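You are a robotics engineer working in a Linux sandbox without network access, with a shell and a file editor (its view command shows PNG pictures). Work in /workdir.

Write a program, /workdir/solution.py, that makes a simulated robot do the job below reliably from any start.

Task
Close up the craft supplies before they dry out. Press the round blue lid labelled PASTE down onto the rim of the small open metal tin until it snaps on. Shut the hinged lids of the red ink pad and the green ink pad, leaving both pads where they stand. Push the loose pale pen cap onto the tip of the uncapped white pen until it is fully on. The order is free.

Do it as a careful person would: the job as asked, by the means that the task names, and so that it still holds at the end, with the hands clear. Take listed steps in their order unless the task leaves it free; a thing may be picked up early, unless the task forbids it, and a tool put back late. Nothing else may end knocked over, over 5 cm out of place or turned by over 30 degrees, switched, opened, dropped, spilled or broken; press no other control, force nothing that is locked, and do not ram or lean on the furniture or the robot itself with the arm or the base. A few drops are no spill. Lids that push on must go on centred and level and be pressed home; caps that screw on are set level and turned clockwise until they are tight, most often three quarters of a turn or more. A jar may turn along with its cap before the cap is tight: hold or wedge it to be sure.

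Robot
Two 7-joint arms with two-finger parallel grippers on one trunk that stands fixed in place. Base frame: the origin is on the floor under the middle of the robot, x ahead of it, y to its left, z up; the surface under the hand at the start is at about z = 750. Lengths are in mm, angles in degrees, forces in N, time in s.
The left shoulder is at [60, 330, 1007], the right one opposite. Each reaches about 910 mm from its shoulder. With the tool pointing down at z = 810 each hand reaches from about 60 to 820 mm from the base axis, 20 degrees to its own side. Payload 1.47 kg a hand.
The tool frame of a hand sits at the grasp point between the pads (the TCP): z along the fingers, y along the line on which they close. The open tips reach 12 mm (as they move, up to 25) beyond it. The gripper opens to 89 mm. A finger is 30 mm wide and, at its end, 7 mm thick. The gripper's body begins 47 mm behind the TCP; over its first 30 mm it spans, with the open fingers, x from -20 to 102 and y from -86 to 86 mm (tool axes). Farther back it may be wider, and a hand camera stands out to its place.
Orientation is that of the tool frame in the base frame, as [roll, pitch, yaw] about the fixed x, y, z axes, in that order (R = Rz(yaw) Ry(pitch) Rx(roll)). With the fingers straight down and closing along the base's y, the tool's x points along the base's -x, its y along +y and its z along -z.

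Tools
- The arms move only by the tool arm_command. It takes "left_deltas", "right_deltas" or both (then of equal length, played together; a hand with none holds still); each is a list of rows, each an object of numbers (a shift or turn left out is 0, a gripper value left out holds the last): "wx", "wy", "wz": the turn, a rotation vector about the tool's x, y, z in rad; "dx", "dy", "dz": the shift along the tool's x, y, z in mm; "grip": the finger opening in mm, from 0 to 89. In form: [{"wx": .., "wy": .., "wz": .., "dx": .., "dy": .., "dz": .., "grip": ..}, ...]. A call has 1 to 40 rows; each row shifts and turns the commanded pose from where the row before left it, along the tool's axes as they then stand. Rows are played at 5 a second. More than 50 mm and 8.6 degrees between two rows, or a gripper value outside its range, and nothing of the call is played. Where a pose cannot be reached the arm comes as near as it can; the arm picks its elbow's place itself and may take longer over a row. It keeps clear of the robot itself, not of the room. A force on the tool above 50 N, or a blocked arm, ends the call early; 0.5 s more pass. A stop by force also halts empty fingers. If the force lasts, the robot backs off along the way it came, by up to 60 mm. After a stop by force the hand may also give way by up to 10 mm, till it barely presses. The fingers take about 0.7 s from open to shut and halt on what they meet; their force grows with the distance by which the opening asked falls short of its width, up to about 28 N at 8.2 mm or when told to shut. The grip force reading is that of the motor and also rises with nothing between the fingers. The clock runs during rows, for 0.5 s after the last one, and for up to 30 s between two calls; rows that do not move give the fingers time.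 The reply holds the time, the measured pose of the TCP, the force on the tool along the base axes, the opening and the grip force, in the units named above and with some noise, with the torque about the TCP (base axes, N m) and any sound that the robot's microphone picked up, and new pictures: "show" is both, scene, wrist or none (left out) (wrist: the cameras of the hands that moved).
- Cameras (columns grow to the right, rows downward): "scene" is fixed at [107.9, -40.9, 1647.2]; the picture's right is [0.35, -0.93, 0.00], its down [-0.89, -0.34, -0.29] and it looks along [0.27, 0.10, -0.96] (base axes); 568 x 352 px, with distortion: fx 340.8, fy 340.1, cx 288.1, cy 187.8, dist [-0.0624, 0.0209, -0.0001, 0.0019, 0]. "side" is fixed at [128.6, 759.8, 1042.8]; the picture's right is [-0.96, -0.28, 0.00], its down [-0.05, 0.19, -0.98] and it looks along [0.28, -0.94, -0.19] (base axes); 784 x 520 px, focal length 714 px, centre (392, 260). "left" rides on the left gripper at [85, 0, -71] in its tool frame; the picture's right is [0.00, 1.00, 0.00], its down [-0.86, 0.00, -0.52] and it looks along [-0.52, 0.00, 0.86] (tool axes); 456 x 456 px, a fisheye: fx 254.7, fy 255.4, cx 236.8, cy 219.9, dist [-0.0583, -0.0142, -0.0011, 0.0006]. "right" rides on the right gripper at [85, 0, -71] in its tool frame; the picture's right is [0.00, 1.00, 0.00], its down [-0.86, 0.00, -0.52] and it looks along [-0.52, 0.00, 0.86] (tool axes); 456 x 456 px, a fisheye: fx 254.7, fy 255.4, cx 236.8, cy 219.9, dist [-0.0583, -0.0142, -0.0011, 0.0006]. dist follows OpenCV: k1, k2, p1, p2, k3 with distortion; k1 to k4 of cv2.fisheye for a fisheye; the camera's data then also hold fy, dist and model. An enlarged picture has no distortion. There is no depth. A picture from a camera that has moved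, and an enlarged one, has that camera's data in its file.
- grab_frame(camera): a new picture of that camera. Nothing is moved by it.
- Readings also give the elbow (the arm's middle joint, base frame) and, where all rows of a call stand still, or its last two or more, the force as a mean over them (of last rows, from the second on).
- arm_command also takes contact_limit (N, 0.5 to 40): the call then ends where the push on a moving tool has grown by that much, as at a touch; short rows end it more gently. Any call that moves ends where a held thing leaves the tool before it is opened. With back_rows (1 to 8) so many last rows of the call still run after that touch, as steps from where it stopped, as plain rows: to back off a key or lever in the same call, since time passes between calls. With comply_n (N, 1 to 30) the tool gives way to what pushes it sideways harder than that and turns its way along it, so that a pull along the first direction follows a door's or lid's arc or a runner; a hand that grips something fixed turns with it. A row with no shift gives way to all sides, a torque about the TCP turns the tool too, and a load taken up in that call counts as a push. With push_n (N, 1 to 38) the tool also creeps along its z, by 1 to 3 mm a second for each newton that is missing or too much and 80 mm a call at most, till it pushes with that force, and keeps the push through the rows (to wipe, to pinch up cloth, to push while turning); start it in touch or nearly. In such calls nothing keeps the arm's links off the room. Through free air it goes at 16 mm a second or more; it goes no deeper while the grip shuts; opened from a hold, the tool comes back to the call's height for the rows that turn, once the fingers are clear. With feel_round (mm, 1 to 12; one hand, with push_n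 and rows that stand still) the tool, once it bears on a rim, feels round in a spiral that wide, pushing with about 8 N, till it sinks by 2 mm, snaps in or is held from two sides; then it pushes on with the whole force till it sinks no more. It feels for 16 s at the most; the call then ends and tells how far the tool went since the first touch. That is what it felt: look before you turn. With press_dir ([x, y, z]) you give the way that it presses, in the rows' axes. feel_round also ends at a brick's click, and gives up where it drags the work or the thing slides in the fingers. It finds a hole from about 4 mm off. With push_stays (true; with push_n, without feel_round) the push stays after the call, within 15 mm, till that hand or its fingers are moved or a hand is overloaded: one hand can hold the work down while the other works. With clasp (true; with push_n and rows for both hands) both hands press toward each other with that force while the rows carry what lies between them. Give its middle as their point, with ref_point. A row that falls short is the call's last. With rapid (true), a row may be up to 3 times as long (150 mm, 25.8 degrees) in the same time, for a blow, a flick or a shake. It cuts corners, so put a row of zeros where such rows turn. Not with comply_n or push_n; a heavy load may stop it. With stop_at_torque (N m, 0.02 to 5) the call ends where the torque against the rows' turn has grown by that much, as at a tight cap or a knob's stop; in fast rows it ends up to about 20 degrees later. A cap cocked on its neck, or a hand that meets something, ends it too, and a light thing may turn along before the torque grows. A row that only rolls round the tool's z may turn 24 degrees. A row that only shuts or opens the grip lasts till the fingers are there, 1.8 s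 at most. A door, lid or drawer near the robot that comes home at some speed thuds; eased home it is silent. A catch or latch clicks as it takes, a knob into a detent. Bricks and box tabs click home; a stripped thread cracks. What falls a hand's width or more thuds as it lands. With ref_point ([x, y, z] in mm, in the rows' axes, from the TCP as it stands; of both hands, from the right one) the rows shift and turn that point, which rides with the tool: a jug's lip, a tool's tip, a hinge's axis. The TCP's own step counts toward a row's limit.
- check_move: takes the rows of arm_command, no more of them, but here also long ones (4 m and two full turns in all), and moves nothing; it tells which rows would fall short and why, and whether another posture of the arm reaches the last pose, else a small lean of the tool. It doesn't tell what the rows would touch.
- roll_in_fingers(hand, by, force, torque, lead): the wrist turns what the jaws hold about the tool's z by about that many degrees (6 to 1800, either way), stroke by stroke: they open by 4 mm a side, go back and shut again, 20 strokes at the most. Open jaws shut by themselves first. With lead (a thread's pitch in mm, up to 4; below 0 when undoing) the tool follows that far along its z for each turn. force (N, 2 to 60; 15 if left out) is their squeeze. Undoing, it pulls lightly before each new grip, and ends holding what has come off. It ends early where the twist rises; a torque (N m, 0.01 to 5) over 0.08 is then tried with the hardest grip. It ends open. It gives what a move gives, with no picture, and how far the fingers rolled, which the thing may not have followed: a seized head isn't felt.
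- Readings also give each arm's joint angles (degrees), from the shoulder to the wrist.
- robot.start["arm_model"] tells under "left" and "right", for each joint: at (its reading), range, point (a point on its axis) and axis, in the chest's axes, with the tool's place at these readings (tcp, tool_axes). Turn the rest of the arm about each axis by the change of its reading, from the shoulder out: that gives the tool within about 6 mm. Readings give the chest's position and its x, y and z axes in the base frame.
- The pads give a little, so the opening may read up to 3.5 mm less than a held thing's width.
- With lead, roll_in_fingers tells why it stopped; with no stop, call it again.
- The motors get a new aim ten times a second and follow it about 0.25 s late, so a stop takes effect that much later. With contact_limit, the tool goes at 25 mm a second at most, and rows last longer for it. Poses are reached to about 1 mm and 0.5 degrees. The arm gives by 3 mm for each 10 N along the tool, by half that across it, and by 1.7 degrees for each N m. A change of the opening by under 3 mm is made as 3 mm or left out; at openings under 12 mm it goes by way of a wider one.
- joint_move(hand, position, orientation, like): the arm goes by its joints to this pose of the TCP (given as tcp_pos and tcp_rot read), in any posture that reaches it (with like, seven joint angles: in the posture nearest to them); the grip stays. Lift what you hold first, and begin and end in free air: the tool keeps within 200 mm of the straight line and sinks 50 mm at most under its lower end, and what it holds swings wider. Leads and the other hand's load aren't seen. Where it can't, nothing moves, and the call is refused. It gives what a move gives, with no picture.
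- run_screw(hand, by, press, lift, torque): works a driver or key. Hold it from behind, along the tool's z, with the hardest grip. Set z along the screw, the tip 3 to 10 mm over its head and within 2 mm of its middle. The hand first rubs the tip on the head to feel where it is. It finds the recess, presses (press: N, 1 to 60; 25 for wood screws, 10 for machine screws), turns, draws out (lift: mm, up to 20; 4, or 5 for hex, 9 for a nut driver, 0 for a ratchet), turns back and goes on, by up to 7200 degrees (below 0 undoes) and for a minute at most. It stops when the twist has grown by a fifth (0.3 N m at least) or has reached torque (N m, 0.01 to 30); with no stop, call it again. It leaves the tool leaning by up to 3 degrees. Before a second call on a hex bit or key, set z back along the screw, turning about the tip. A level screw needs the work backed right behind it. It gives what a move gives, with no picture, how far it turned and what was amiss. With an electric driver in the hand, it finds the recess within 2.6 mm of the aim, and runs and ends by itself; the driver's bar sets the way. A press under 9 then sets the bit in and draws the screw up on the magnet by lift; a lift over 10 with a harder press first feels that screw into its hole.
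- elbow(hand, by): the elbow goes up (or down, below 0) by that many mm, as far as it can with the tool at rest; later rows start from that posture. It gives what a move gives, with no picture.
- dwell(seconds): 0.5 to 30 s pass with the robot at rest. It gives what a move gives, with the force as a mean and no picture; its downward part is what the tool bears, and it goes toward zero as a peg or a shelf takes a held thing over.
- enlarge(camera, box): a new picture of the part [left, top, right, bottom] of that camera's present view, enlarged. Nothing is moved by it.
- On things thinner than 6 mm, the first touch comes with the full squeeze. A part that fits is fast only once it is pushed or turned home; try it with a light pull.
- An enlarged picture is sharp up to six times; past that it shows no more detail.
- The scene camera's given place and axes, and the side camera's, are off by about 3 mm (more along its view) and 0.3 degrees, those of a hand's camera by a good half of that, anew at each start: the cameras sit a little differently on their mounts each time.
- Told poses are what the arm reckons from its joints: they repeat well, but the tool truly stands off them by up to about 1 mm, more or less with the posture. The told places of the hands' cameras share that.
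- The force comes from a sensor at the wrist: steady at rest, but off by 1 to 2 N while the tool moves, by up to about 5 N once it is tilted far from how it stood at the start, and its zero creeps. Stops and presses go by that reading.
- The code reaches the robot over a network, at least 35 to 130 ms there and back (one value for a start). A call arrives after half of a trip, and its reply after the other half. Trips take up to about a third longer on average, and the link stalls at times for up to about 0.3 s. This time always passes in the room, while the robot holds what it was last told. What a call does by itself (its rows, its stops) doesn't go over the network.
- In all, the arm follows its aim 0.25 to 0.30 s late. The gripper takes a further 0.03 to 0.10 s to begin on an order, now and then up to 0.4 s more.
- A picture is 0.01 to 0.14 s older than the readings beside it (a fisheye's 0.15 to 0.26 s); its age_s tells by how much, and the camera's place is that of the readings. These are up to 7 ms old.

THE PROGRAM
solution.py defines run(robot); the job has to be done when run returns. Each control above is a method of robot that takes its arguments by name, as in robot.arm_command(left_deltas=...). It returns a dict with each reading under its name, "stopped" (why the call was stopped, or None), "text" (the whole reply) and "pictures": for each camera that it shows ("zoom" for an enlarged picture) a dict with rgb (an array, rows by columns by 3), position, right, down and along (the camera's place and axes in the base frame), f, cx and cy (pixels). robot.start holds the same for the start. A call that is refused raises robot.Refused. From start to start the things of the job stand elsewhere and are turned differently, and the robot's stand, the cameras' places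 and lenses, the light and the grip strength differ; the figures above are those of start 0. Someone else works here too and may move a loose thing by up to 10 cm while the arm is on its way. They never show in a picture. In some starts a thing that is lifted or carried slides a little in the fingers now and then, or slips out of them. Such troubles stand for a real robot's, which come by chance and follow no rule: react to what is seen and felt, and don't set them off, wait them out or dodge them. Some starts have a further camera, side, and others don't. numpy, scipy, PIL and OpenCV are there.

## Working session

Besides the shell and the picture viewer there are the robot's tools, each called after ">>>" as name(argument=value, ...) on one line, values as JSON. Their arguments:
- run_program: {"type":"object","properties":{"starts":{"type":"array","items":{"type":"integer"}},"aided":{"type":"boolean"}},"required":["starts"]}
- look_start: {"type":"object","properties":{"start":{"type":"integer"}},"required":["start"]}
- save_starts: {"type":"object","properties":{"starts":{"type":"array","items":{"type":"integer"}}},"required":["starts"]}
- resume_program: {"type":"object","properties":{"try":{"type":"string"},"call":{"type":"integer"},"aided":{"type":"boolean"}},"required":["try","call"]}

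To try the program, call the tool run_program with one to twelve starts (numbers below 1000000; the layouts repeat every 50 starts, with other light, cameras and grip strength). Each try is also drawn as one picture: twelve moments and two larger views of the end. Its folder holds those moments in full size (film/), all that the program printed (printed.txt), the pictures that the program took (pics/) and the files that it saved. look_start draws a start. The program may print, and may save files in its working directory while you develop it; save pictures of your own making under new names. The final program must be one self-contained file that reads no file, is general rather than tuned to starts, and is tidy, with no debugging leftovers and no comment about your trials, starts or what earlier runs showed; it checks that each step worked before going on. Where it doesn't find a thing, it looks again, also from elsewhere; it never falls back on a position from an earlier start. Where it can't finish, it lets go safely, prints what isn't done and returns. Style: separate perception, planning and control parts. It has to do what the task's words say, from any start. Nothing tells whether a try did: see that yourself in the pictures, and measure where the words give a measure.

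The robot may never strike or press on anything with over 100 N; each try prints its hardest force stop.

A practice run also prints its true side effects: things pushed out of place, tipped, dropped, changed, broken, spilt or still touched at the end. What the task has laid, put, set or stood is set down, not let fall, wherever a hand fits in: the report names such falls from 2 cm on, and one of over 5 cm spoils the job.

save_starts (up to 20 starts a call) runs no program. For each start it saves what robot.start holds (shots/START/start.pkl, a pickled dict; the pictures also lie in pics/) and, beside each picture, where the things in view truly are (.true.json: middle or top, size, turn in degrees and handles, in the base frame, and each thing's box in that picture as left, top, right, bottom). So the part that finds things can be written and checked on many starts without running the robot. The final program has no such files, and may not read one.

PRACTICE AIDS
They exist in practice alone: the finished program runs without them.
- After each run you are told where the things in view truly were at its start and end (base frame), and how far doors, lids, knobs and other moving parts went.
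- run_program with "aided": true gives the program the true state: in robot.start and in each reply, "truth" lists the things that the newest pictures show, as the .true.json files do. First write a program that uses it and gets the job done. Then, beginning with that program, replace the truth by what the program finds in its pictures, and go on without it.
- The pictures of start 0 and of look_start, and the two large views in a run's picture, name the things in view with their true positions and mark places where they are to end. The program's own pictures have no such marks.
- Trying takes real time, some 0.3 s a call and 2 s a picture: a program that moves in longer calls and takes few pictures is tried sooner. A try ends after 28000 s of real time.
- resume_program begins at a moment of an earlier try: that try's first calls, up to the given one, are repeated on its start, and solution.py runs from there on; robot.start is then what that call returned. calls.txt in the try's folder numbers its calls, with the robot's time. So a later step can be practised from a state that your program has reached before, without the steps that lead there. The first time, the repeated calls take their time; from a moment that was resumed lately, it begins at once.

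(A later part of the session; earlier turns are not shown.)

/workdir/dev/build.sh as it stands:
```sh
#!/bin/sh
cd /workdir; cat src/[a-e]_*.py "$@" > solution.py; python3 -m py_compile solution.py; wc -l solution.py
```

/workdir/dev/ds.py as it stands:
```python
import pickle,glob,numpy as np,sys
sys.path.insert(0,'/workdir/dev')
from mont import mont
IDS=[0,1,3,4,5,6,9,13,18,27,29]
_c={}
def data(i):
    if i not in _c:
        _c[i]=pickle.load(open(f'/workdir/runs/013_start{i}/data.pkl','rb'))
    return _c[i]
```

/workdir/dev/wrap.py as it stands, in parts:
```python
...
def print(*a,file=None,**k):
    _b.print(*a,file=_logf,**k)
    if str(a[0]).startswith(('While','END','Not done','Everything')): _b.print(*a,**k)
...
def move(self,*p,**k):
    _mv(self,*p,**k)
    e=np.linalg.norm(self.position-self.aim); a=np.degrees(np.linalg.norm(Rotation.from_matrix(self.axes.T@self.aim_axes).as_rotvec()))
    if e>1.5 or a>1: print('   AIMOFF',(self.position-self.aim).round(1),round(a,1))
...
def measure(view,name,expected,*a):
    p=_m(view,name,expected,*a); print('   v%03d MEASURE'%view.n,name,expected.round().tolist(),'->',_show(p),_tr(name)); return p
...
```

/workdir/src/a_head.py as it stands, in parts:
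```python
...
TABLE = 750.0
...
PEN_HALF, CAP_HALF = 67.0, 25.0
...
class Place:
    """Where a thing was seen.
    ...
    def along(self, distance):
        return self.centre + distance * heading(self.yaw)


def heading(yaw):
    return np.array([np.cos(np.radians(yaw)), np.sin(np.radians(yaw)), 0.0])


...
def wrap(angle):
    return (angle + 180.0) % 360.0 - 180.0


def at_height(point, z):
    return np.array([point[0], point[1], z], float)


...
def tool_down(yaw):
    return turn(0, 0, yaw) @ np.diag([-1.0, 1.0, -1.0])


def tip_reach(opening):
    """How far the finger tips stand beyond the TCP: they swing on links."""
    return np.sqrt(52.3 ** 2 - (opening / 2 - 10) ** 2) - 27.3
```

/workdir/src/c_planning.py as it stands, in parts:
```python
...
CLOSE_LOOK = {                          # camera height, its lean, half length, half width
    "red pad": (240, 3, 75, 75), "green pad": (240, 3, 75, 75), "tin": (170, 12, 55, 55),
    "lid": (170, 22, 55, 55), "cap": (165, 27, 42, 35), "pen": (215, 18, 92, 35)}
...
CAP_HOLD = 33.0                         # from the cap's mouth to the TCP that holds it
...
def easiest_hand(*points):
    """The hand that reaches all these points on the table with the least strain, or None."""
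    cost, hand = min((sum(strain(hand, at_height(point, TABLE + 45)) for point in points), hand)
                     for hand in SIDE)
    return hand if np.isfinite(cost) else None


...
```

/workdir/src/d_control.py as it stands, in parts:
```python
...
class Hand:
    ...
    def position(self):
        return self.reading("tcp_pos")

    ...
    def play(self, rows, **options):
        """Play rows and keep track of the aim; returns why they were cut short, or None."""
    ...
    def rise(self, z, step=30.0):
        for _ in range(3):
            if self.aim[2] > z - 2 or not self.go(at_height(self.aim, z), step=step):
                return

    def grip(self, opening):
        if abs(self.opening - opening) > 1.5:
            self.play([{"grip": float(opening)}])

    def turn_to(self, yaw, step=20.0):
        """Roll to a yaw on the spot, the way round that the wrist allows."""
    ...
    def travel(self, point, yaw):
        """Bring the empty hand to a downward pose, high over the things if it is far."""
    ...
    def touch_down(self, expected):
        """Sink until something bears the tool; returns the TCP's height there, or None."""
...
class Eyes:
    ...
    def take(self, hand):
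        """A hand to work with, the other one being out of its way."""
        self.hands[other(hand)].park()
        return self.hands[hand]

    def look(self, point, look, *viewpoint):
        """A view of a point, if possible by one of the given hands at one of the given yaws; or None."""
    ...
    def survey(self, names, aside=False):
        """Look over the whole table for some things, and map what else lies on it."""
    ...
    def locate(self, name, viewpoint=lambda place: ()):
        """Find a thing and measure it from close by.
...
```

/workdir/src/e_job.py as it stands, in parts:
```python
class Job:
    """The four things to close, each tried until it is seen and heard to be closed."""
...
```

```bash
cd /workdir && cat dev/h.py | head -40; cat dev/mont.py; python3 dev/mont.py 3 480 runs/026_start19/v772.pkl runs/026_start19/v086.pkl runs/026_start17/v377.pkl runs/026_start17/v381.pkl runs/026_start17/v431.pkl runs/026_start17/v458.pkl
```

```text
import sys,time; sys.path.insert(0,'/workdir/dev')
from ds import *
import glob
for f in sorted(glob.glob('/workdir/src/[a-c]_*.py')): exec(compile(open(f).read(),f,'exec'))
np.set_printoptions(precision=2,suppress=True,linewidth=200)
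_m={}
def mount(i,h):
    if (i,h) not in _m:
        z=data(i)[1]['fingers_'+h]; _m[i,h]=fit_camera_mount(View(z,np.zeros(3),np.eye(3),CAMERA_MOUNT,z['w']),z['w'])
    return _m[i,h]
def view(i,tag):
    z=data(i)[1][tag]; return View(z,*z['tcp'],mount(i,z['hand']),z['w'])
exec(open('/workdir/dev/tab.py').read())
def truth(i):
    _,tin,off=[v for v in TAB.values() if v[0]==i][0]; o=np.array(off+[0.])
    return {'tin':np.array(tin+[772.]),'lid':o+[470,-70,759],'pen':o+[446,7.3,754.5],'cap':o+[371,-145,755],'red pad':o+[440,200,763],'green pad':o+[440,-240,763]}
import sys,cv2,numpy as np,pickle
def mont(files,out,cols=3,size=456,label=True):
    ims=[]
    for f in files:
        if isinstance(f,str):
            im=cv2.imread(f) if f.endswith('png') else pickle.load(open(f,'rb'))[0]['rgb'][:,:,::-1]
        else: im=f
        k=size/max(im.shape[:2]); im=cv2.resize(im,None,fx=k,fy=k,interpolation=cv2.INTER_AREA if k<1 else cv2.INTER_CUBIC)
        c=np.zeros((size,size,3),np.uint8); c[:im.shape[0],:im.shape[1]]=im[:size,:size]
        if label and isinstance(f,str): cv2.putText(c,'/'.join(f.split('/')[-2:])[:-4],(4,14),0,0.45,(0,0,255),1)
        ims.append(c)
    while len(ims)%cols: ims.append(np.zeros_like(ims[0]))
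    cv2.imwrite(out,np.vstack([np.hstack(ims[i:i+cols]) for i in range(0,len(ims),cols)]))
if __name__=='__main__':
    mont(sys.argv[3:],'/tmp/m.png',int(sys.argv[1]),int(sys.argv[2]))
```

View /tmp/m.png

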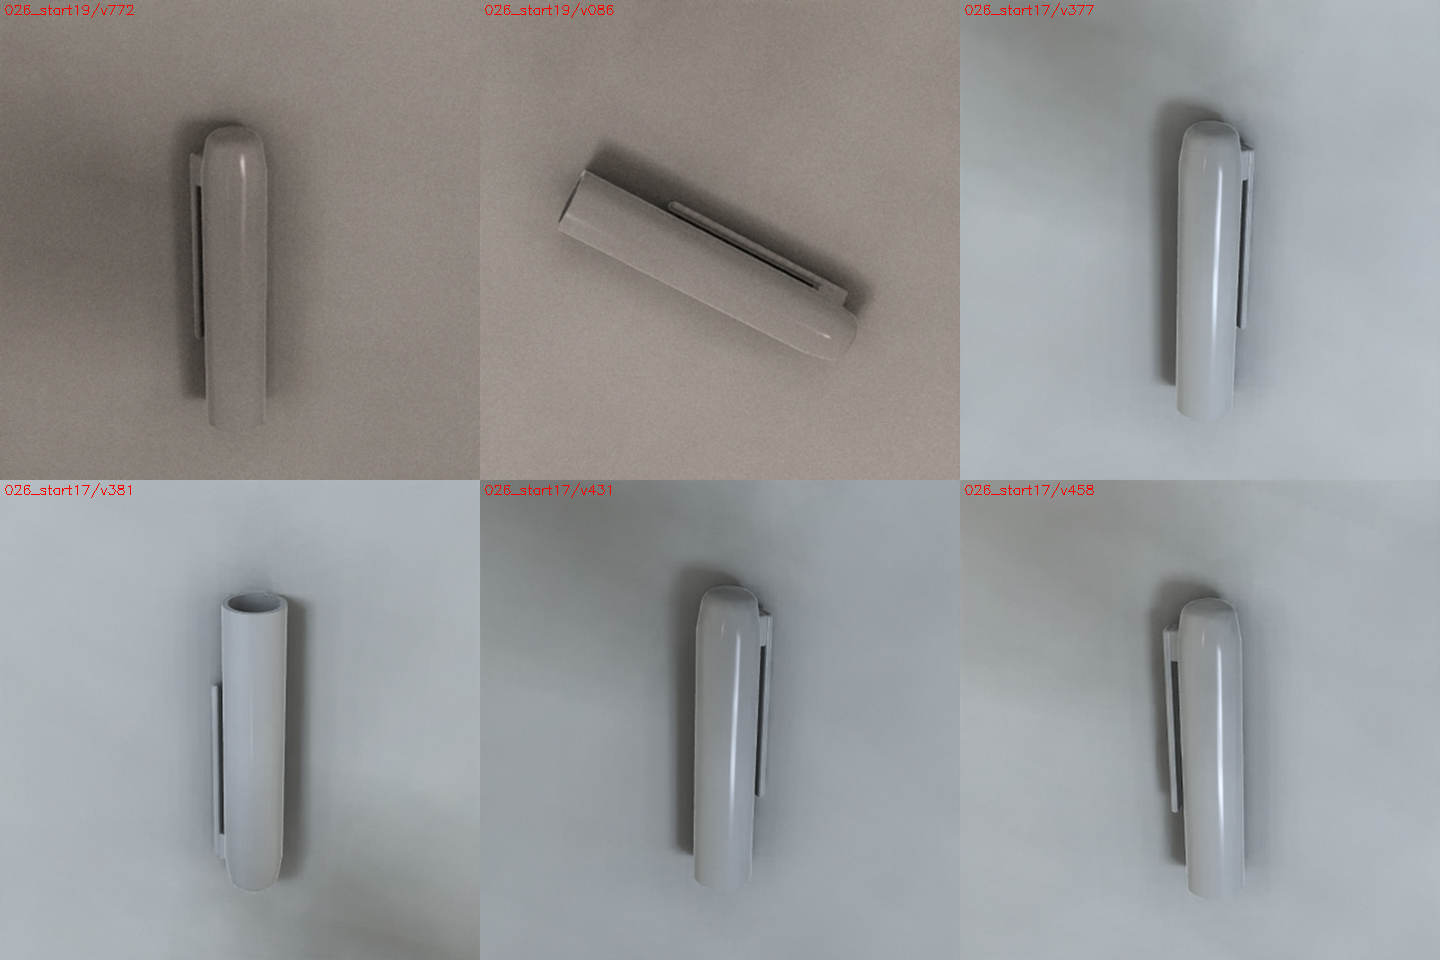

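```bash
cd /workdir && cat > dev/e32.py <<'EOF'

# ---- experiment: forces while closing on the cap
def _run(robot):
    job=Job(robot); eyes=job.eyes; rng=np.random.default_rng(1)
    eyes.survey(['pen','cap'])
    out={}
    for rep in range(8):
        cap=eyes.locate('cap',lambda c:(['right'],[c.yaw])); hand=eyes.take('right')
        p=cap.along(CAP_HALF-CAP_HOLD); floor=TABLE+tip_reach(22)
        hand.travel(at_height(p,floor+38),cap.yaw); hand.grip(22); touch=hand.touch_down(floor)
        if touch is None or touch>floor+4: print('END miss',touch); hand.rise(TABLE+70); continue
        cases=[(h,m) for h in (0.0,0.6,1.2,1.8,2.4,3.0) for m in ('direct','step')]
        for i in rng.permutation(len(cases)):
            h,m=cases[i]
            hand.move(at_height(p,touch+tip_reach(10.5)-tip_reach(22)+h)+rng.uniform(-1,1)*heading(cap.yaw+90),axes=tool_down(cap.yaw))
            f0=hand.force; z0=hand.position[2]
            rows=[{'grip':0.0}] if m=='direct' else [{'grip':float(g)} for g in (19,16,13,10,7,4,0)]
            s=hand.play(rows)
            n=re.search(r'limit at (\d+)',s or '')
            out.setdefault((m,h),[]).append('%s%.1f/%.0f'%('!'+n.group(1)+'!' if n else '',hand.opening,(hand.force-f0)[2]))
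            hand.grip(22)
        hand.rise(TABLE+70)
    for k in sorted(out): print('END',k,' '.join(out[k]))
EOF
dev/build.sh dev/wrap.py dev/e32.py
```

```text
1506 solution.py
```

>>> run_program(starts=[19,4], aided=true)

```text
start 19: the program ran to its end; ended at 509 s after 385 calls; force stops 1, the hardest at 50 N; side effects: none; picture: runs/027_start19/film.png
truly, at the start (base frame, mm): paste tin middle [612.0, 25.0, 761.0], turned 45.0 degrees; lid of the red ink pad middle [479.0, 200.0, 789.0], turned to 95.0 degrees (shut 0.0, open 125.0); lid of the green ink pad middle [478.0, -240.0, 789.0], turned to 95.0 degrees (shut 0.0, open 125.0); white pen middle [446.0, 7.0, 754.0], turned -102.0 degrees; scrap of backing paper middle [585.0, -285.0, 751.0], its own corners [[565.0, -269.0, 752.0], [573.0, -308.0, 752.0], [605.0, -301.0, 751.0], [596.0, -262.0, 751.0]], 100% lying open; buy gifts sticker middle [617.0, -213.0, 753.0], its own corners [[616.0, -200.0, 753.0], [605.0, -229.0, 753.0], [618.0, -225.0, 753.0], [630.0, -196.0, 753.0]], 100% lying open; scrap of backing paper middle [610.0, -330.0, 751.0], its own corners [[594.0, -305.0, 752.0], [581.0, -323.0, 752.0], [626.0, -355.0, 753.0], [639.0, -337.0, 753.0]], 100% lying open; robin sticker middle [665.0, -241.0, 753.0], its own corners [[653.0, -231.0, 753.0], [654.0, -258.0, 753.0], [674.0, -255.0, 753.0], [675.0, -227.0, 753.0]], 100% lying open; green ink pad middle [440.0, -240.0, 756.0], turned -90.0 degrees; bake cookies sticker middle [654.0, -189.0, 753.0], its own corners [[654.0, -174.0, 753.0], [640.0, -209.0, 753.0], [654.0, -203.0, 753.0], [668.0, -168.0, 753.0]], 100% lying open; sticker palette board middle [674.0, -221.0, 751.0], turned -117.0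 degrees; holly sticker middle [686.0, -200.0, 753.0], its own corners [[677.0, -193.0, 753.0], [681.0, -217.0, 753.0], [690.0, -215.0, 753.0], [696.0, -187.0, 753.0]], 100% lying open; fir tree sticker middle [703.0, -261.0, 753.0], its own corners [[690.0, -247.0, 753.0], [689.0, -266.0, 753.0], [716.0, -273.0, 753.0], [716.0, -256.0, 753.0]], 100% lying open; wrap presents sticker middle [725.0, -220.0, 753.0], its own corners [[715.0, -208.0, 753.0], [713.0, -229.0, 753.0], [734.0, -231.0, 753.0], [736.0, -210.0, 753.0]], 100% lying open; red ink pad middle [440.0, 200.0, 756.0], turned -90.0 degrees; paste tin lid middle [470.0, -70.0, 754.0], turned -90.0 degrees
truly, at the end (base frame, mm): paste tin middle [612.0, 25.0, 761.0], turned 45.0 degrees; lid of the red ink pad middle [479.0, 200.0, 789.0], turned to 95.0 degrees (shut 0.0, open 125.0); lid of the green ink pad middle [478.0, -240.0, 789.0], turned to 95.0 degrees (shut 0.0, open 125.0); white pen middle [446.0, 7.0, 754.0], turned -102.0 degrees; white pen cap middle [365.0, -138.0, 756.0], turned 180.0 degrees; green ink pad middle [440.0, -240.0, 756.0], turned -90.0 degrees; paste tin lid middle [470.0, -70.0, 754.0], turned -90.0 degrees; scrap of backing paper middle [585.0, -285.0, 751.0], its own corners [[565.0, -269.0, 752.0], [573.0, -308.0, 752.0], [605.0, -301.0, 751.0], [596.0, -262.0, 751.0]], 100% lying open; buy gifts sticker middle [617.0, -213.0, 753.0], its own corners [[616.0, -200.0, 753.0], [605.0, -229.0, 753.0], [618.0, -225.0, 753.0], [630.0, -196.0, 753.0]], 100% lying open; red ink pad middle [440.0, 200.0, 756.0], turned -90.0 degrees; bake cookies sticker middle [654.0, -189.0, 753.0], its own corners [[654.0, -174.0, 753.0], [640.0, -209.0, 753.0], [654.0, -203.0, 753.0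], [668.0, -168.0, 753.0]], 100% lying open; scrap of backing paper middle [610.0, -330.0, 751.0], its own corners [[594.0, -305.0, 752.0], [581.0, -323.0, 752.0], [626.0, -355.0, 753.0], [639.0, -337.0, 753.0]], 100% lying open; robin sticker middle [665.0, -241.0, 753.0], its own corners [[653.0, -231.0, 753.0], [654.0, -258.0, 753.0], [674.0, -255.0, 753.0], [675.0, -227.0, 753.0]], 100% lying open; sticker palette board middle [674.0, -221.0, 751.0], turned -117.0 degrees; holly sticker middle [686.0, -200.0, 753.0], its own corners [[677.0, -193.0, 753.0], [681.0, -217.0, 753.0], [690.0, -215.0, 753.0], [696.0, -187.0, 753.0]], 100% lying open; cover of the dark sticker book middle [659.0, 397.0, 760.0], turned to -0.0 degrees (shut 0.0, open 183.0)
truly, parts that move: lid of the red ink pad turns from 0 (shut) to 125 (open) degrees: 95 at the start, 95 to 95 on the way, 95 at the end; lid of the green ink pad turns from 0 (shut) to 125 (open) degrees: 95 at the start, 95 to 95 on the way, 95 at the end; cover of the dark sticker book turns from 0 (shut) to 183 (open) degrees: -0 at the start, -0 to -0 on the way, -0 at the end
END ('direct', 0.0) 11.5/-1 11.5/-1 12.0/-0 9.6/-0 9.6/-1 9.6/-1 9.6/-0 9.6/-0
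END ('direct', 0.6) 11.5/0 11.5/-0 11.5/0 9.6/0 9.6/0 9.6/-0 9.6/-0 9.6/-0
END ('direct', 1.2) 9.6/3 12.0/0 11.5/0 9.6/0 9.6/0 9.6/0 9.6/0 9.6/0
END ('direct', 1.8) 12.0/0 12.0/0 11.5/-0 9.6/0 9.6/0 9.6/0 9.6/0 9.6/0
END ('direct', 2.4) 9.6/2 11.5/0 11.5/-0 9.6/0 !50!9.6/0 9.6/0 9.6/0 9.6/0
END ('direct', 3.0) 9.6/1 11.5/0 11.5/-0 9.6/0 9.6/-0 9.6/0 9.6/0 9.6/-0
END ('step', 0.0) 11.5/0 11.5/-0 11.5/-0 11.5/-0 9.6/-0 9.6/-0 9.6/-0 9.6/-0
END ('step', 0.6) 11.5/0 11.5/0 11.5/0 9.6/0 9.6/-0 9.6/0 9.6/-0 9.6/-0
END ('step', 1.2) 11.5/-0 11.5/0 11.5/0 9.6/0 9.6/-0 9.6/-0 9.6/0 9.6/0
END ('step', 1.8) 12.0/0 12.0/-0 11.5/0 9.6/-0 9.6/-0 9.6/0 9.6/0 9.6/-0
END ('step', 2.4) 11.5/0 11.5/0 11.5/0 9.6/0 9.6/0 9.6/0 9.6/0 9.6/-0
END ('step', 3.0) 9.6/0 9.6/2 9.6/0 9.6/0 9.6/0 9.6/0 9.6/0 9.6/0
END real 558s calls 385

start 4: the program ran to its end; ended at 517 s after 385 calls; force stops 0; side effects: none; picture: runs/027_start4/film.png
truly, at the start (base frame, mm): paste tin middle [439.0, 79.0, 761.0], turned 78.0 degrees; lid of the red ink pad middle [479.0, 200.0, 789.0], turned to 95.0 degrees (shut 0.0, open 125.0); lid of the green ink pad middle [478.0, -240.0, 789.0], turned to 95.0 degrees (shut 0.0, open 125.0); white pen middle [446.0, 7.0, 754.0], turned -102.0 degrees; red ink pad middle [440.0, 200.0, 756.0], turned -90.0 degrees; green ink pad middle [440.0, -240.0, 756.0], turned -90.0 degrees; buy gifts sticker middle [617.0, -213.0, 753.0], its own corners [[616.0, -200.0, 753.0], [605.0, -229.0, 753.0], [618.0, -225.0, 753.0], [630.0, -196.0, 753.0]], 100% lying open; scrap of backing paper middle [585.0, -285.0, 751.0], its own corners [[565.0, -269.0, 752.0], [573.0, -308.0, 752.0], [605.0, -301.0, 751.0], [596.0, -262.0, 751.0]], 100%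 lying open; paste tin lid middle [470.0, -70.0, 754.0], turned -90.0 degrees; white pen cap middle [371.0, -145.0, 755.0], turned -180.0 degrees; bake cookies sticker middle [654.0, -189.0, 753.0], its own corners [[654.0, -174.0, 753.0], [640.0, -209.0, 753.0], [654.0, -203.0, 753.0], [668.0, -168.0, 753.0]], 100% lying open; scrap of backing paper middle [610.0, -330.0, 751.0], its own corners [[594.0, -305.0, 752.0], [581.0, -323.0, 752.0], [626.0, -355.0, 753.0], [639.0, -337.0, 753.0]], 100% lying open; robin sticker middle [665.0, -241.0, 753.0], its own corners [[653.0, -231.0, 753.0], [654.0, -258.0, 753.0], [674.0, -255.0, 753.0], [675.0, -227.0, 753.0]], 100% lying open; sticker palette board middle [674.0, -221.0, 751.0], turned -117.0 degrees; leaf sticker middle [630.0, 201.0, 771.0], its own corners [[623.0, 214.0, 771.0], [623.0, 197.0, 770.0], [637.0, 187.0, 771.0], [636.0, 204.0, 771.0]], 100% lying open; holly sticker middle [686.0, -200.0, 753.0], its own corners [[677.0, -193.0, 753.0], [681.0, -217.0, 753.0], [690.0, -215.0, 753.0], [696.0, -187.0, 753.0]], 100% lying open
truly, at the end (base frame, mm): paste tin middle [439.0, 79.0, 761.0], turned 78.0 degrees; lid of the red ink pad middle [479.0, 200.0, 789.0], turned to 95.0 degrees (shut 0.0, open 125.0); lid of the green ink pad middle [478.0, -240.0, 789.0], turned to 95.0 degrees (shut 0.0, open 125.0); white pen middle [446.0, 7.0, 754.0], turned -102.0 degrees; white pen cap middle [362.0, -140.0, 755.0], turned 180.0 degrees; green ink pad middle [440.0, -240.0, 756.0], turned -90.0 degrees; paste tin lid middle [470.0, -70.0, 754.0], turned -90.0 degrees; scrap of backing paper middle [585.0, -285.0, 751.0], its own corners [[565.0, -269.0, 752.0], [573.0, -308.0, 752.0], [605.0, -301.0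, 751.0], [596.0, -262.0, 751.0]], 100% lying open; buy gifts sticker middle [617.0, -213.0, 753.0], its own corners [[616.0, -200.0, 753.0], [605.0, -229.0, 753.0], [618.0, -225.0, 753.0], [630.0, -196.0, 753.0]], 100% lying open; red ink pad middle [440.0, 200.0, 756.0], turned -90.0 degrees; bake cookies sticker middle [654.0, -189.0, 753.0], its own corners [[654.0, -174.0, 753.0], [640.0, -209.0, 753.0], [654.0, -203.0, 753.0], [668.0, -168.0, 753.0]], 100% lying open; scrap of backing paper middle [610.0, -330.0, 751.0], its own corners [[594.0, -305.0, 752.0], [581.0, -323.0, 752.0], [626.0, -355.0, 753.0], [639.0, -337.0, 753.0]], 100% lying open; robin sticker middle [665.0, -241.0, 753.0], its own corners [[653.0, -231.0, 753.0], [654.0, -258.0, 753.0], [674.0, -255.0, 753.0], [675.0, -227.0, 753.0]], 100% lying open; sticker palette board middle [674.0, -221.0, 751.0], turned -117.0 degrees; holly sticker middle [686.0, -200.0, 753.0], its own corners [[677.0, -193.0, 753.0], [681.0, -217.0, 753.0], [690.0, -215.0, 753.0], [696.0, -187.0, 753.0]], 100% lying open; cover of the dark sticker book middle [659.0, 397.0, 760.0], turned to -0.0 degrees (shut 0.0, open 183.0)
truly, parts that move: lid of the red ink pad turns from 0 (shut) to 125 (open) degrees: 95 at the start, 95 to 95 on the way, 95 at the end; lid of the green ink pad turns from 0 (shut) to 125 (open) degrees: 95 at the start, 95 to 95 on the way, 95 at the end; cover of the dark sticker book turns from 0 (shut) to 183 (open) degrees: -0 at the start, -0 to -0 on the way, -0 at the end
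END ('direct', 0.0) 11.5/-0 11.5/-1 11.5/-1 12.1/-1 11.5/-1 11.5/-0 11.5/0 11.5/0
END ('direct', 0.6) 11.5/1 11.5/1 11.5/1 11.5/0 11.5/0 11.5/-0 11.5/-0 11.5/0
END ('direct', 1.2) 11.5/0 12.1/0 11.5/-0 11.5/-0 12.1/0 11.5/0 11.5/0 11.5/-0
END ('direct', 1.8) 11.5/0 9.6/2 9.6/2 12.1/1 12.1/-0 11.5/0 11.5/0 12.1/-0
END ('direct', 2.4) 9.6/-0 9.6/0 11.5/0 11.5/-0 12.1/-0 11.5/0 11.5/0 11.5/0
END ('direct', 3.0) 11.5/0 9.3/1 9.6/1 11.5/-0 11.5/-0 12.1/0 9.6/1 9.6/0
END ('step', 0.0) 12.1/0 11.5/-1 11.5/0 11.5/-0 11.5/-2 11.5/-0 11.5/-0 11.5/-0
END ('step', 0.6) 11.5/-0 11.5/-0 11.5/0 11.5/-0 11.5/-0 11.5/0 11.5/-0 11.5/0
END ('step', 1.2) 11.5/0 11.5/0 11.5/0 11.5/-0 11.5/-0 11.5/0 12.1/0 11.5/-0
END ('step', 1.8) 11.5/0 9.6/0 11.5/-0 11.5/0 11.5/-0 11.5/0 11.5/0 12.1/0
END ('step', 2.4) 11.5/0 12.1/-0 11.5/-0 12.1/0 11.5/-0 11.5/-0 11.5/0 9.6/0
END ('step', 3.0) 9.6/0 9.6/0 11.5/-0 11.5/0 12.1/-0 9.6/3 9.6/0 12.1/0
END real 571s calls 385
```

```bash
cd /workdir && cat > dev/capstat.py <<'EOF'
import sys,re,glob
for d in sys.argv[1:]:
    L=open(d+'/log.txt').read().split('\n')
    idx=[i for i,l in enumerate(L) if 'close_on<grasp<bring_cap' in l]
    if not idx: continue
    i=idx[-1]
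    z=lambda l: float(re.search(r'\[[-\d.]+, [-\d.]+, ([\d.]+)\]',l).group(1)); w=lambda l: re.search(r' w([\d.]+)',l).group(1)
    T=[l for l in L[i-4:i] if 'CONTACT' in l]
    piv=sum('pivot<thread' in l for l in L[i:])//2
    snap=[l for l in L[i:] if 'heard: snap' in l]
    ph=[l for l in L[i:] if 'push_home' in l]
    fz=[float(re.search(r' F\[[-\d.]+, [-\d.]+, ([-\d.]+)\]',l).group(1)) for l in ph]
    fo=[(float(m.group(1))**2+float(m.group(2))**2)**.5 for m in (re.search(r'oF\[([-\d.]+), ([-\d.]+)',l) for l in ph) if m]
    print(d[5:],'h %.1f'%(z(L[i-1])-z(T[-1])) if T else '','w',w(L[i]),w(L[i+1]),w(ph[-1]) if ph else '','loops',piv,'fz %.0f'%max(fz,default=0),'push %.0f'%max(fo,default=0),'snap',len(snap))
EOF
python3 dev/capstat.py runs/02[1-6]_start*
```

```text
Traceback (most recent call last):
  File "/workdir/dev/capstat.py", line 3, in <module>
    L=open(d+'/log.txt').read().split('\n')
      ~~~~^^^^^^^^^^^^^^
FileNotFoundError: [Errno 2] No such file or directory: 'runs/021_start0/log.txt'
```

```bash
cd /workdir && python3 dev/capstat.py $(dirname $(ls runs/02[1-6]_start*/log.txt))
```

```text
022_start10 h 0.8 w 11.2 11.2 9.7 loops 1 fz 3 push 8 snap 1
022_start13 h 0.8 w 9.6 9.6 9.6 loops 1 fz 4 push 8 snap 1
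022_start18 h 1.0 w 9.5 9.5 9.5 loops 1 fz 3 push 9 snap 1
022_start25 h 1.2 w 9.6 9.6 9.6 loops 1 fz 3 push 14 snap 1
022_start27 h 0.8 w 9.6 9.6 9.6 loops 1 fz 4 push 10 snap 1
022_start5 h 1.0 w 11.5 11.5 12.0 loops 1 fz 0 push 12 snap 1
024_start20 h 0.9 w 9.7 9.7 9.7 loops 1 fz 4 push 7 snap 1
024_start26 h 1.0 w 11.5 11.5 9.4 loops 1 fz 4 push 11 snap 1
024_start3 h 1.2 w 9.6 9.6 9.6 loops 1 fz 1 push 8 snap 1
024_start32 h 0.8 w 9.9 9.7 9.7 loops 1 fz 2 push 8 snap 1
024_start36 h 1.1 w 11.6 12.0 12.0 loops 1 fz 0 push 14 snap 1
024_start39 h 0.8 w 9.4 9.4 9.4 loops 1 fz 4 push 11 snap 1
024_start55 h 0.7 w 9.4 9.4 9.4 loops 1 fz 4 push 10 snap 1
024_start7 h 0.8 w 9.6 9.6 9.6 loops 1 fz 3 push 11 snap 1
025_start11 h 1.1 w 9.6 9.6 9.6 loops 1 fz 1 push 12 snap 1
025_start12 h 1.0 w 12.1 12.1 11.5 loops 1 fz 3 push 16 snap 1
025_start14 h 0.9 w 9.6 9.6 9.6 loops 1 fz 3 push 14 snap 1
025_start2 h 1.0 w 9.6 9.6 9.6 loops 1 fz 3 push 13 snap 1
025_start4 h 1.1 w 9.6 9.6 9.6 loops 1 fz 0 push 11 snap 1
025_start6 h 0.6 w 9.5 9.5 9.5 loops 1 fz 4 push 7 snap 1
025_start8 h 1.1 w 9.7 9.7 9.7 loops 1 fz 3 push 10 snap 1
025_start9 h 1.4 w 10.0 9.6 9.6 loops 1 fz 2 push 11 snap 1
026_start15 h 1.1 w 9.6 9.6 9.6 loops 1 fz 4 push 12 snap 1
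026_start16 h 1.0 w 9.6 9.6 9.6 loops 1 fz 2 push 11 snap 1
026_start17 h 1.1 w 11.5 11.5 11.5 loops 1 fz 1 push 11 snap 1
026_start19 h 1.1 w 9.6 9.6 8.9 loops 1 fz 4 push 26 snap 1
026_start21 h 1.0 w 9.5 9.5 9.5 loops 1 fz 5 push 12 snap 1
026_start22 h 0.5 w 9.6 9.6 9.6 loops 1 fz 5 push 15 snap 1
```

```bash
cd /workdir && python3 - <<'EOF'
import re
for d in ('027_start19','027_start4'):
    L=open('runs/%s/log.txt'%d).read().split('\n')
    P=lambda l:[float(x) for x in re.search(r'\[([-\d.]+), ([-\d.]+), ([\d.]+)\]',l).groups()]
    line=[]
    for i,l in enumerate(L):
        if 'MEASURE cap' in l: print(d,' '.join(line)); line=[]; print('  ',l[30:150])
        if 'CONTACT' in l: t=P(l)[2]
        if re.match(r'#\d+ \d+s R _run ',l) and float(re.search(r' w([\d.]+)',l).group(1))<15:
            dt=int(re.search(r' (\d+)s',l).group(1))-int(re.search(r' (\d+)s',L[i-1]).group(1))
            line.append('%.1f:%s%s'%(P(L[i-1])[2]-t,re.search(r' w([\d.]+)',l).group(1),'!' if 'passed' in l else ''))
    print(d,' '.join(line))
EOF
```

```text
027_start19 
   46.0, 755.0] -> [369.5, -144.8, 755.0] y90.0 s0.70 o0 ov0 n[0.0, 0.0]  T[371.0, -145.0, 755.0] y-180.0 t90
027_start19 
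   45.0, 755.0] -> [368.8, -144.5, 755.0] y90.0 s0.70 o0 ov0 n[0.0, 0.0]  T[370.0, -145.0, 755.0] y0.0 t90
027_start19 
   44.0, 755.0] -> [367.0, -143.5, 755.0] y90.0 s0.72 o0 ov0 n[0.0, 0.0]  T[368.0, -144.0, 755.0] y0.0 t90
027_start19 
   44.0, 755.0] -> [365.8, -142.5, 755.0] y90.0 s0.67 o0 ov0 n[0.0, 0.0]  T[367.0, -143.0, 755.0] y-180.0 t90
027_start19 
   42.0, 755.0] -> [365.5, -141.2, 755.0] y90.0 s0.65 o0 ov0 n[0.0, 0.0]  T[366.0, -142.0, 756.0] y180.0 t90
027_start19 
   41.0, 755.0] -> [366.0, -139.8, 755.0] y90.0 s0.62 o0 ov0 n[0.0, 0.0]  T[367.0, -141.0, 756.0] y180.0 t90
027_start19 
   40.0, 755.0] -> [365.5, -138.8, 755.0] y90.0 s0.67 o0 ov0 n[0.0, 0.0]  T[366.0, -140.0, 756.0] y180.0 t90
027_start19 
   39.0, 755.0] -> [364.5, -138.0, 755.0] y90.0 s0.66 o0 ov0 n[0.0, 0.0]  T[365.0, -139.0, 756.0] y180.0 t90
027_start19 
027_start4 
   46.0, 755.0] -> [369.8, -145.8, 755.0] y90.0 s0.72 o0 ov0 n[0.0, 0.0]  T[371.0, -145.0, 755.0] y-180.0 t90
027_start4 
   46.0, 755.0] -> [368.8, -145.0, 755.0] y90.0 s0.73 o0 ov0 n[0.0, 0.0]  T[370.0, -144.0, 755.0] y0.0 t90
027_start4 
   45.0, 755.0] -> [368.2, -143.8, 755.0] y90.0 s0.71 o0 ov0 n[0.0, 0.0]  T[369.0, -144.0, 755.0] y180.0 t90
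027_start4 
   44.0, 755.0] -> [366.5, -144.0, 755.0] y90.0 s0.73 o0 ov0 n[0.0, 0.0]  T[368.0, -144.0, 755.0] y0.0 t90
027_start4 
   44.0, 755.0] -> [365.0, -143.8, 755.0] y90.0 s0.74 o0 ov0 n[0.0, 0.0]  T[366.0, -143.0, 755.0] y0.0 t90
027_start4 
   44.0, 755.0] -> [365.0, -143.0, 755.0] y90.0 s0.74 o0 ov0 n[0.0, 0.0]  T[366.0, -143.0, 755.0] y0.0 t90
027_start4 
   43.0, 755.0] -> [363.2, -142.2, 755.0] y90.0 s0.76 o0 ov0 n[0.0, 0.0]  T[364.0, -142.0, 755.0] y0.0 t90
027_start4 
   42.0, 755.0] -> [362.2, -142.2, 755.0] y90.0 s0.72 o0 ov0 n[0.0, 0.0]  T[363.0, -142.0, 755.0] y0.0 t90
027_start4 
```

```bash
cd /workdir && sed -n '22,44p' runs/027_start4/log.txt | cut -c1-140
```

```text
#26 49s R touch_down<_run<<module><_run_code [370.0, -154.1, 775.2] y89.8 F[-0.2, -0.5, 2.6] w21.7 
#27 50s R _run<<module><_run_code<_run_module_as_main [370.0, -154.2, 777.0] y89.8 F[0.1, -0.6, 0.1] w21.7 
#28 51s R _run<<module><_run_code<_run_module_as_main [369.9, -154.2, 777.0] y89.8 F[0.1, -0.2, -0.1] w9.6 
#29 52s R grip<_run<<module><_run_code       [369.9, -154.3, 776.9] y89.8 F[0.3, -0.3, 0.0] w21.7 
#30 54s R _run<<module><_run_code<_run_module_as_main [369.9, -154.3, 777.9] y89.8 F[0.2, -0.1, 0.0] w21.7 
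#31 56s R _run<<module><_run_code<_run_module_as_main [369.9, -154.4, 778.0] y89.8 F[0.4, -0.2, 0.1] w9.6 
#32 57s R grip<_run<<module><_run_code       [369.8, -154.4, 777.9] y89.8 F[0.4, -0.3, -0.3] w22.0 
#33 58s R _run<<module><_run_code<_run_module_as_main [370.7, -153.5, 776.2] y89.8 F[0.3, -0.2, -0.2] w22.0 
#34 59s R _run<<module><_run_code<_run_module_as_main [370.6, -153.6, 776.2] y89.8 F[0.2, -0.1, 0.1] w11.5 
#35 60s R grip<_run<<module><_run_code       [370.6, -153.5, 776.2] y89.8 F[0.3, -0.1, 0.0] w21.7 
#36 62s R _run<<module><_run_code<_run_module_as_main [368.9, -153.5, 777.0] y89.9 F[0.3, 0.1, 0.0] w21.7 
#37 64s R _run<<module><_run_code<_run_module_as_main [369.0, -153.5, 777.0] y89.8 F[0.4, 0.0, 0.1] w11.5 
#38 65s R grip<_run<<module><_run_code       [369.0, -153.5, 777.0] y89.8 F[0.4, -0.3, 0.0] w22.0 
#39 66s R _run<<module><_run_code<_run_module_as_main [369.1, -153.6, 776.0] y89.8 F[0.6, -0.4, -0.1] w22.0 
#40 68s R _run<<module><_run_code<_run_module_as_main [369.1, -153.6, 776.0] y89.9 F[0.6, -0.1, 0.3] w11.5 
#41 69s R grip<_run<<module><_run_code       [369.1, -153.6, 776.0] y89.9 F[0.7, 0.1, 0.1] w22.0 
#42 70s R _run<<module><_run_code<_run_module_as_main [370.2, -153.2, 775.2] y89.9 F[0.5, 0.1, 0.2] w22.0 
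#43 71s R _run<<module><_run_code<_run_module_as_main [370.2, -153.1, 775.2] y89.9 F[0.4, 0.0, 0.0] w11.5 
#44 72s R grip<_run<<module><_run_code       [370.2, -153.2, 775.2] y89.9 F[0.6, -0.1, 0.3] w21.7 
#45 74s R _run<<module><_run_code<_run_module_as_main [369.3, -154.0, 775.1] y89.9 F[0.3, 0.1, 0.2] w21.7 
#46 76s R _run<<module><_run_code<_run_module_as_main [369.3, -154.0, 775.0] y89.9 F[0.5, 0.1, 0.3] w12.1 
#47 77s R grip<_run<<module><_run_code       [369.3, -154.0, 775.1] y89.9 F[0.6, -0.2, 0.3] w21.7 
#48 78s R _run<<module><_run_code<_run_module_as_main [370.1, -153.3, 777.2] y89.9 F[0.6, -0.1, 0.2] w21.7 
```

```bash
cd /workdir && python3 - <<'EOF'
import re
for d in ('027_start19','027_start4'):
    L=open('runs/%s/log.txt'%d).read().split('\n')
    P=lambda l:[float(x) for x in re.search(r'\[([-\d.]+), ([-\d.]+), ([\d.]+)\]',l).groups()]
    line=[]
    for i,l in enumerate(L):
        if 'MEASURE cap' in l: print(d,' '.join(line)); line=[]; tx=float(re.search(r'T\[([\d.]+)',l).group(1))
        if 'CONTACT' in l: t=P(l)[2]
        if re.match(r'#\d+ \d+s R _run<',l) and float(re.search(r' w([\d.]+)',l).group(1))<15:
            line.append('%.1f:%s%s'%(P(L[i-1])[2]-t,re.search(r' w([\d.]+)',l).group(1),'!' if 'passed' in l else ''))
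    print(d,' '.join(line))
EOF
grep -h -B4 "close_on<grasp<bring_cap" runs/025_start4/log.txt | cut -c1-130
```

```text
027_start19 
027_start19 1.9:9.6 2.6:9.6 0.6:9.6 1.8:12.0 0.8:11.5 0.1:11.5 0.1:11.5 2.1:11.5 0.0:11.5 3.2:9.6 1.2:12.0 0.4:11.5
027_start19 2.4:11.5 3.4:11.5 3.4:9.6 0.8:12.0 0.2:11.5 1.2:12.0 2.2:12.0 2.1:11.5 1.0:11.5 -0.1:11.5 0.1:11.5 -0.1:11.5
027_start19 0.9:11.5 2.4:11.5 2.0:11.5 1.9:11.5 1.9:11.5 1.0:11.5 3.1:11.5 0.1:12.0 0.2:11.5 2.7:9.6 0.4:11.5 0.4:11.5
027_start19 0.1:11.5 2.3:9.6 1.0:9.6 1.1:9.6 2.2:9.6 3.1:9.6 2.0:9.6 0.4:9.6 0.0:9.6 2.7:9.6 0.7:9.6 1.5:9.6
027_start19 0.9:9.6 0.1:9.6 1.0:9.6 2.4:9.6 -0.2:9.6 1.8:9.6 1.9:9.6! 0.4:9.6 1.5:9.6 1.4:9.6 2.9:9.6 -0.1:9.6
027_start19 0.0:9.6 1.2:9.6 1.2:9.6 2.6:9.6 0.6:9.6 1.8:9.6 1.7:9.6 0.0:9.6 0.0:9.6 0.9:9.6 3.0:9.6 0.5:9.6
027_start19 0.9:9.6 0.9:9.6 0.2:9.6 0.2:9.6 0.9:9.6 -0.1:9.6 1.8:9.6 3.0:9.6 3.0:9.6 1.8:9.6 1.9:9.6 1.9:9.6
027_start19 -0.4:9.6 -0.1:9.6 0.9:9.6 0.8:9.6 0.0:9.6 1.0:9.6 1.9:9.6 3.1:9.6 1.6:9.6 2.9:9.6 0.1:9.6 1.2:9.6
027_start4 
027_start4 1.7:9.6 2.6:9.6 0.9:11.5 1.7:11.5 0.7:11.5 -0.1:11.5 -0.2:12.1 1.9:11.5 0.7:11.5 3.3:11.5 1.0:11.5 -0.1:11.5
027_start4 1.9:12.1 3.1:9.3 2.6:9.6 0.5:12.1 0.0:11.5 1.0:9.6 1.1:9.6 1.3:9.6 0.7:11.5 -0.1:11.5 -0.3:11.5 -0.1:11.5
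027_start4 0.9:11.5 0.9:11.5 1.9:11.5 1.8:11.5 1.8:9.6 0.5:11.5 2.6:9.6 -0.2:11.5 -0.1:11.5 2.3:11.5 0.1:11.5 0.1:11.5
027_start4 0.0:11.5 2.1:11.5 0.8:11.5 0.8:12.1 1.5:12.1 2.6:11.5 1.4:11.5 -0.2:12.1 -0.1:11.5 3.4:11.5 -0.1:11.5 0.9:11.5
027_start4 1.6:11.5 0.8:11.5 0.6:12.1 2.9:11.5 -0.1:11.5 2.2:11.5 2.1:12.1 0.1:11.5 1.0:12.1 1.1:11.5 2.5:12.1 -0.2:11.5
027_start4 0.1:11.5 1.2:11.5 2.1:11.5 3.3:9.6 0.4:11.5 2.8:11.5 2.5:11.5 0.4:11.5 0.1:11.5 1.0:11.5 3.2:12.1 1.1:11.5
027_start4 1.0:11.5 0.1:11.5 0.1:11.5 0.2:11.5 1.4:12.1 0.3:11.5 2.2:11.5 3.1:9.6 2.5:9.6 1.7:11.5 1.9:11.5 2.1:11.5
027_start4 -0.2:11.5 -0.1:11.5 1.1:11.5 1.0:12.1 -0.3:11.5 1.2:11.5 2.3:11.5 2.0:12.1 2.0:9.6 2.1:9.6 0.5:11.5 1.6:12.1
#122 196s R touch_down<grasp<bring_cap<cap_pen [370.1, -154.4, 782.3] y89.9 F[0.4, -0.4, 0.0] w22.0 
#123 198s R touch_down<grasp<bring_cap<cap_pen [370.5, -154.4, 775.2] y90.0 F[0.3, -0.1, 0.0] w22.0 CONTACT
#124 199s R touch_down<grasp<bring_cap<cap_pen [370.7, -154.4, 775.2] y89.9 F[-0.5, -0.5, 2.4] w21.7 
#125 200s R grasp<bring_cap<cap_pen            [370.2, -154.5, 776.3] y89.9 F[0.5, -0.1, -0.1] w22.0 
#126 201s R grip<close_on<grasp<bring_cap      [370.6, -154.4, 777.0] y89.9 F[0.5, -0.5, 1.7] w9.6 
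```

```bash
cd /workdir && cat > dev/e33.py <<'EOF'

# ---- experiment: gentle cap grasp, and views from both ends
def _run(robot):
    job=Job(robot); eyes=job.eyes
    rng=np.random.default_rng(int(abs(robot.start['left_tcp_pos'][0])*10))
    eyes.survey(['pen','cap','lid'])
    cap=replace(eyes.places['cap'],yaw=90.0); out=[]; home=cap.centre.copy()
    for rep in range(8):
        hn='right' if rep<5 else easiest_hand(cap.centre)
        for flip in (180,0):
            v=eyes.look(cap.centre,CLOSE_LOOK['cap'],[hn],[cap.yaw+flip+rng.uniform(-5,5)])
            f=measure(v,'cap',cap.centre)
            if f:
                ok=abs(wrap(f.yaw-cap.yaw))<90
                cap=replace(f,yaw=wrap(f.yaw+180*(not ok)))
                if not ok: out.append('WRONG%d'%flip)
            else: out.append('NONE%d'%flip)
            print('   CAPVIEW v%03d'%v.n,cap.centre.round(2).tolist(),round(cap.yaw,1),flip)
        hand=eyes.take(hn); p=cap.along(CAP_HALF-CAP_HOLD); floor=TABLE+tip_reach(22)
        hand.travel(at_height(p,floor+38),cap.yaw); hand.grip(22); touch=hand.touch_down(floor)
        if touch is None or touch>floor+4: print('END miss',touch); hand.rise(TABLE+70); continue
        old=rep in (3,7)
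        hand.move(at_height(p,touch-0.2+(1.2 if old else 0.3)),axes=tool_down(cap.yaw))
        f0=hand.force; z0=hand.position[2]
        s=hand.play([{'grip':0.0}] if old else [{'grip':float(g)} for g in (19,16,13,10,7,4,0)])
        n=re.search(r'limit at (\d+)',s or '')
        out.append('%s%s%.1f:%.1f/%.0f'%('old' if old else '','!'+n.group(1)+'!' if n else '',z0-touch,hand.opening,(hand.force-f0)[2]))
        hand.holding='cap'; w=hand.opening
        yaw=wrap(90+rng.uniform(-110,110))
        try:
            hand.rise(hand.aim[2]+6); hand.turn_to(yaw,step=12)
            hand.move(at_height(home-8*heading(yaw),hand.aim[2]),axes=tool_down(yaw))
            if w>10.5: hand.touch_down(floor)
            hand.grip(22); hand.holding=None; cap=Place(home.copy(),yaw)
        except Setback as e: out.append('slip'); cap=replace(cap,yaw=hand.yaw); hand.holding=None
        hand.rise(TABLE+70)
    print('END',' '.join(out))
EOF
dev/build.sh dev/wrap.py dev/e33.py
```

```text
1520 solution.py
```

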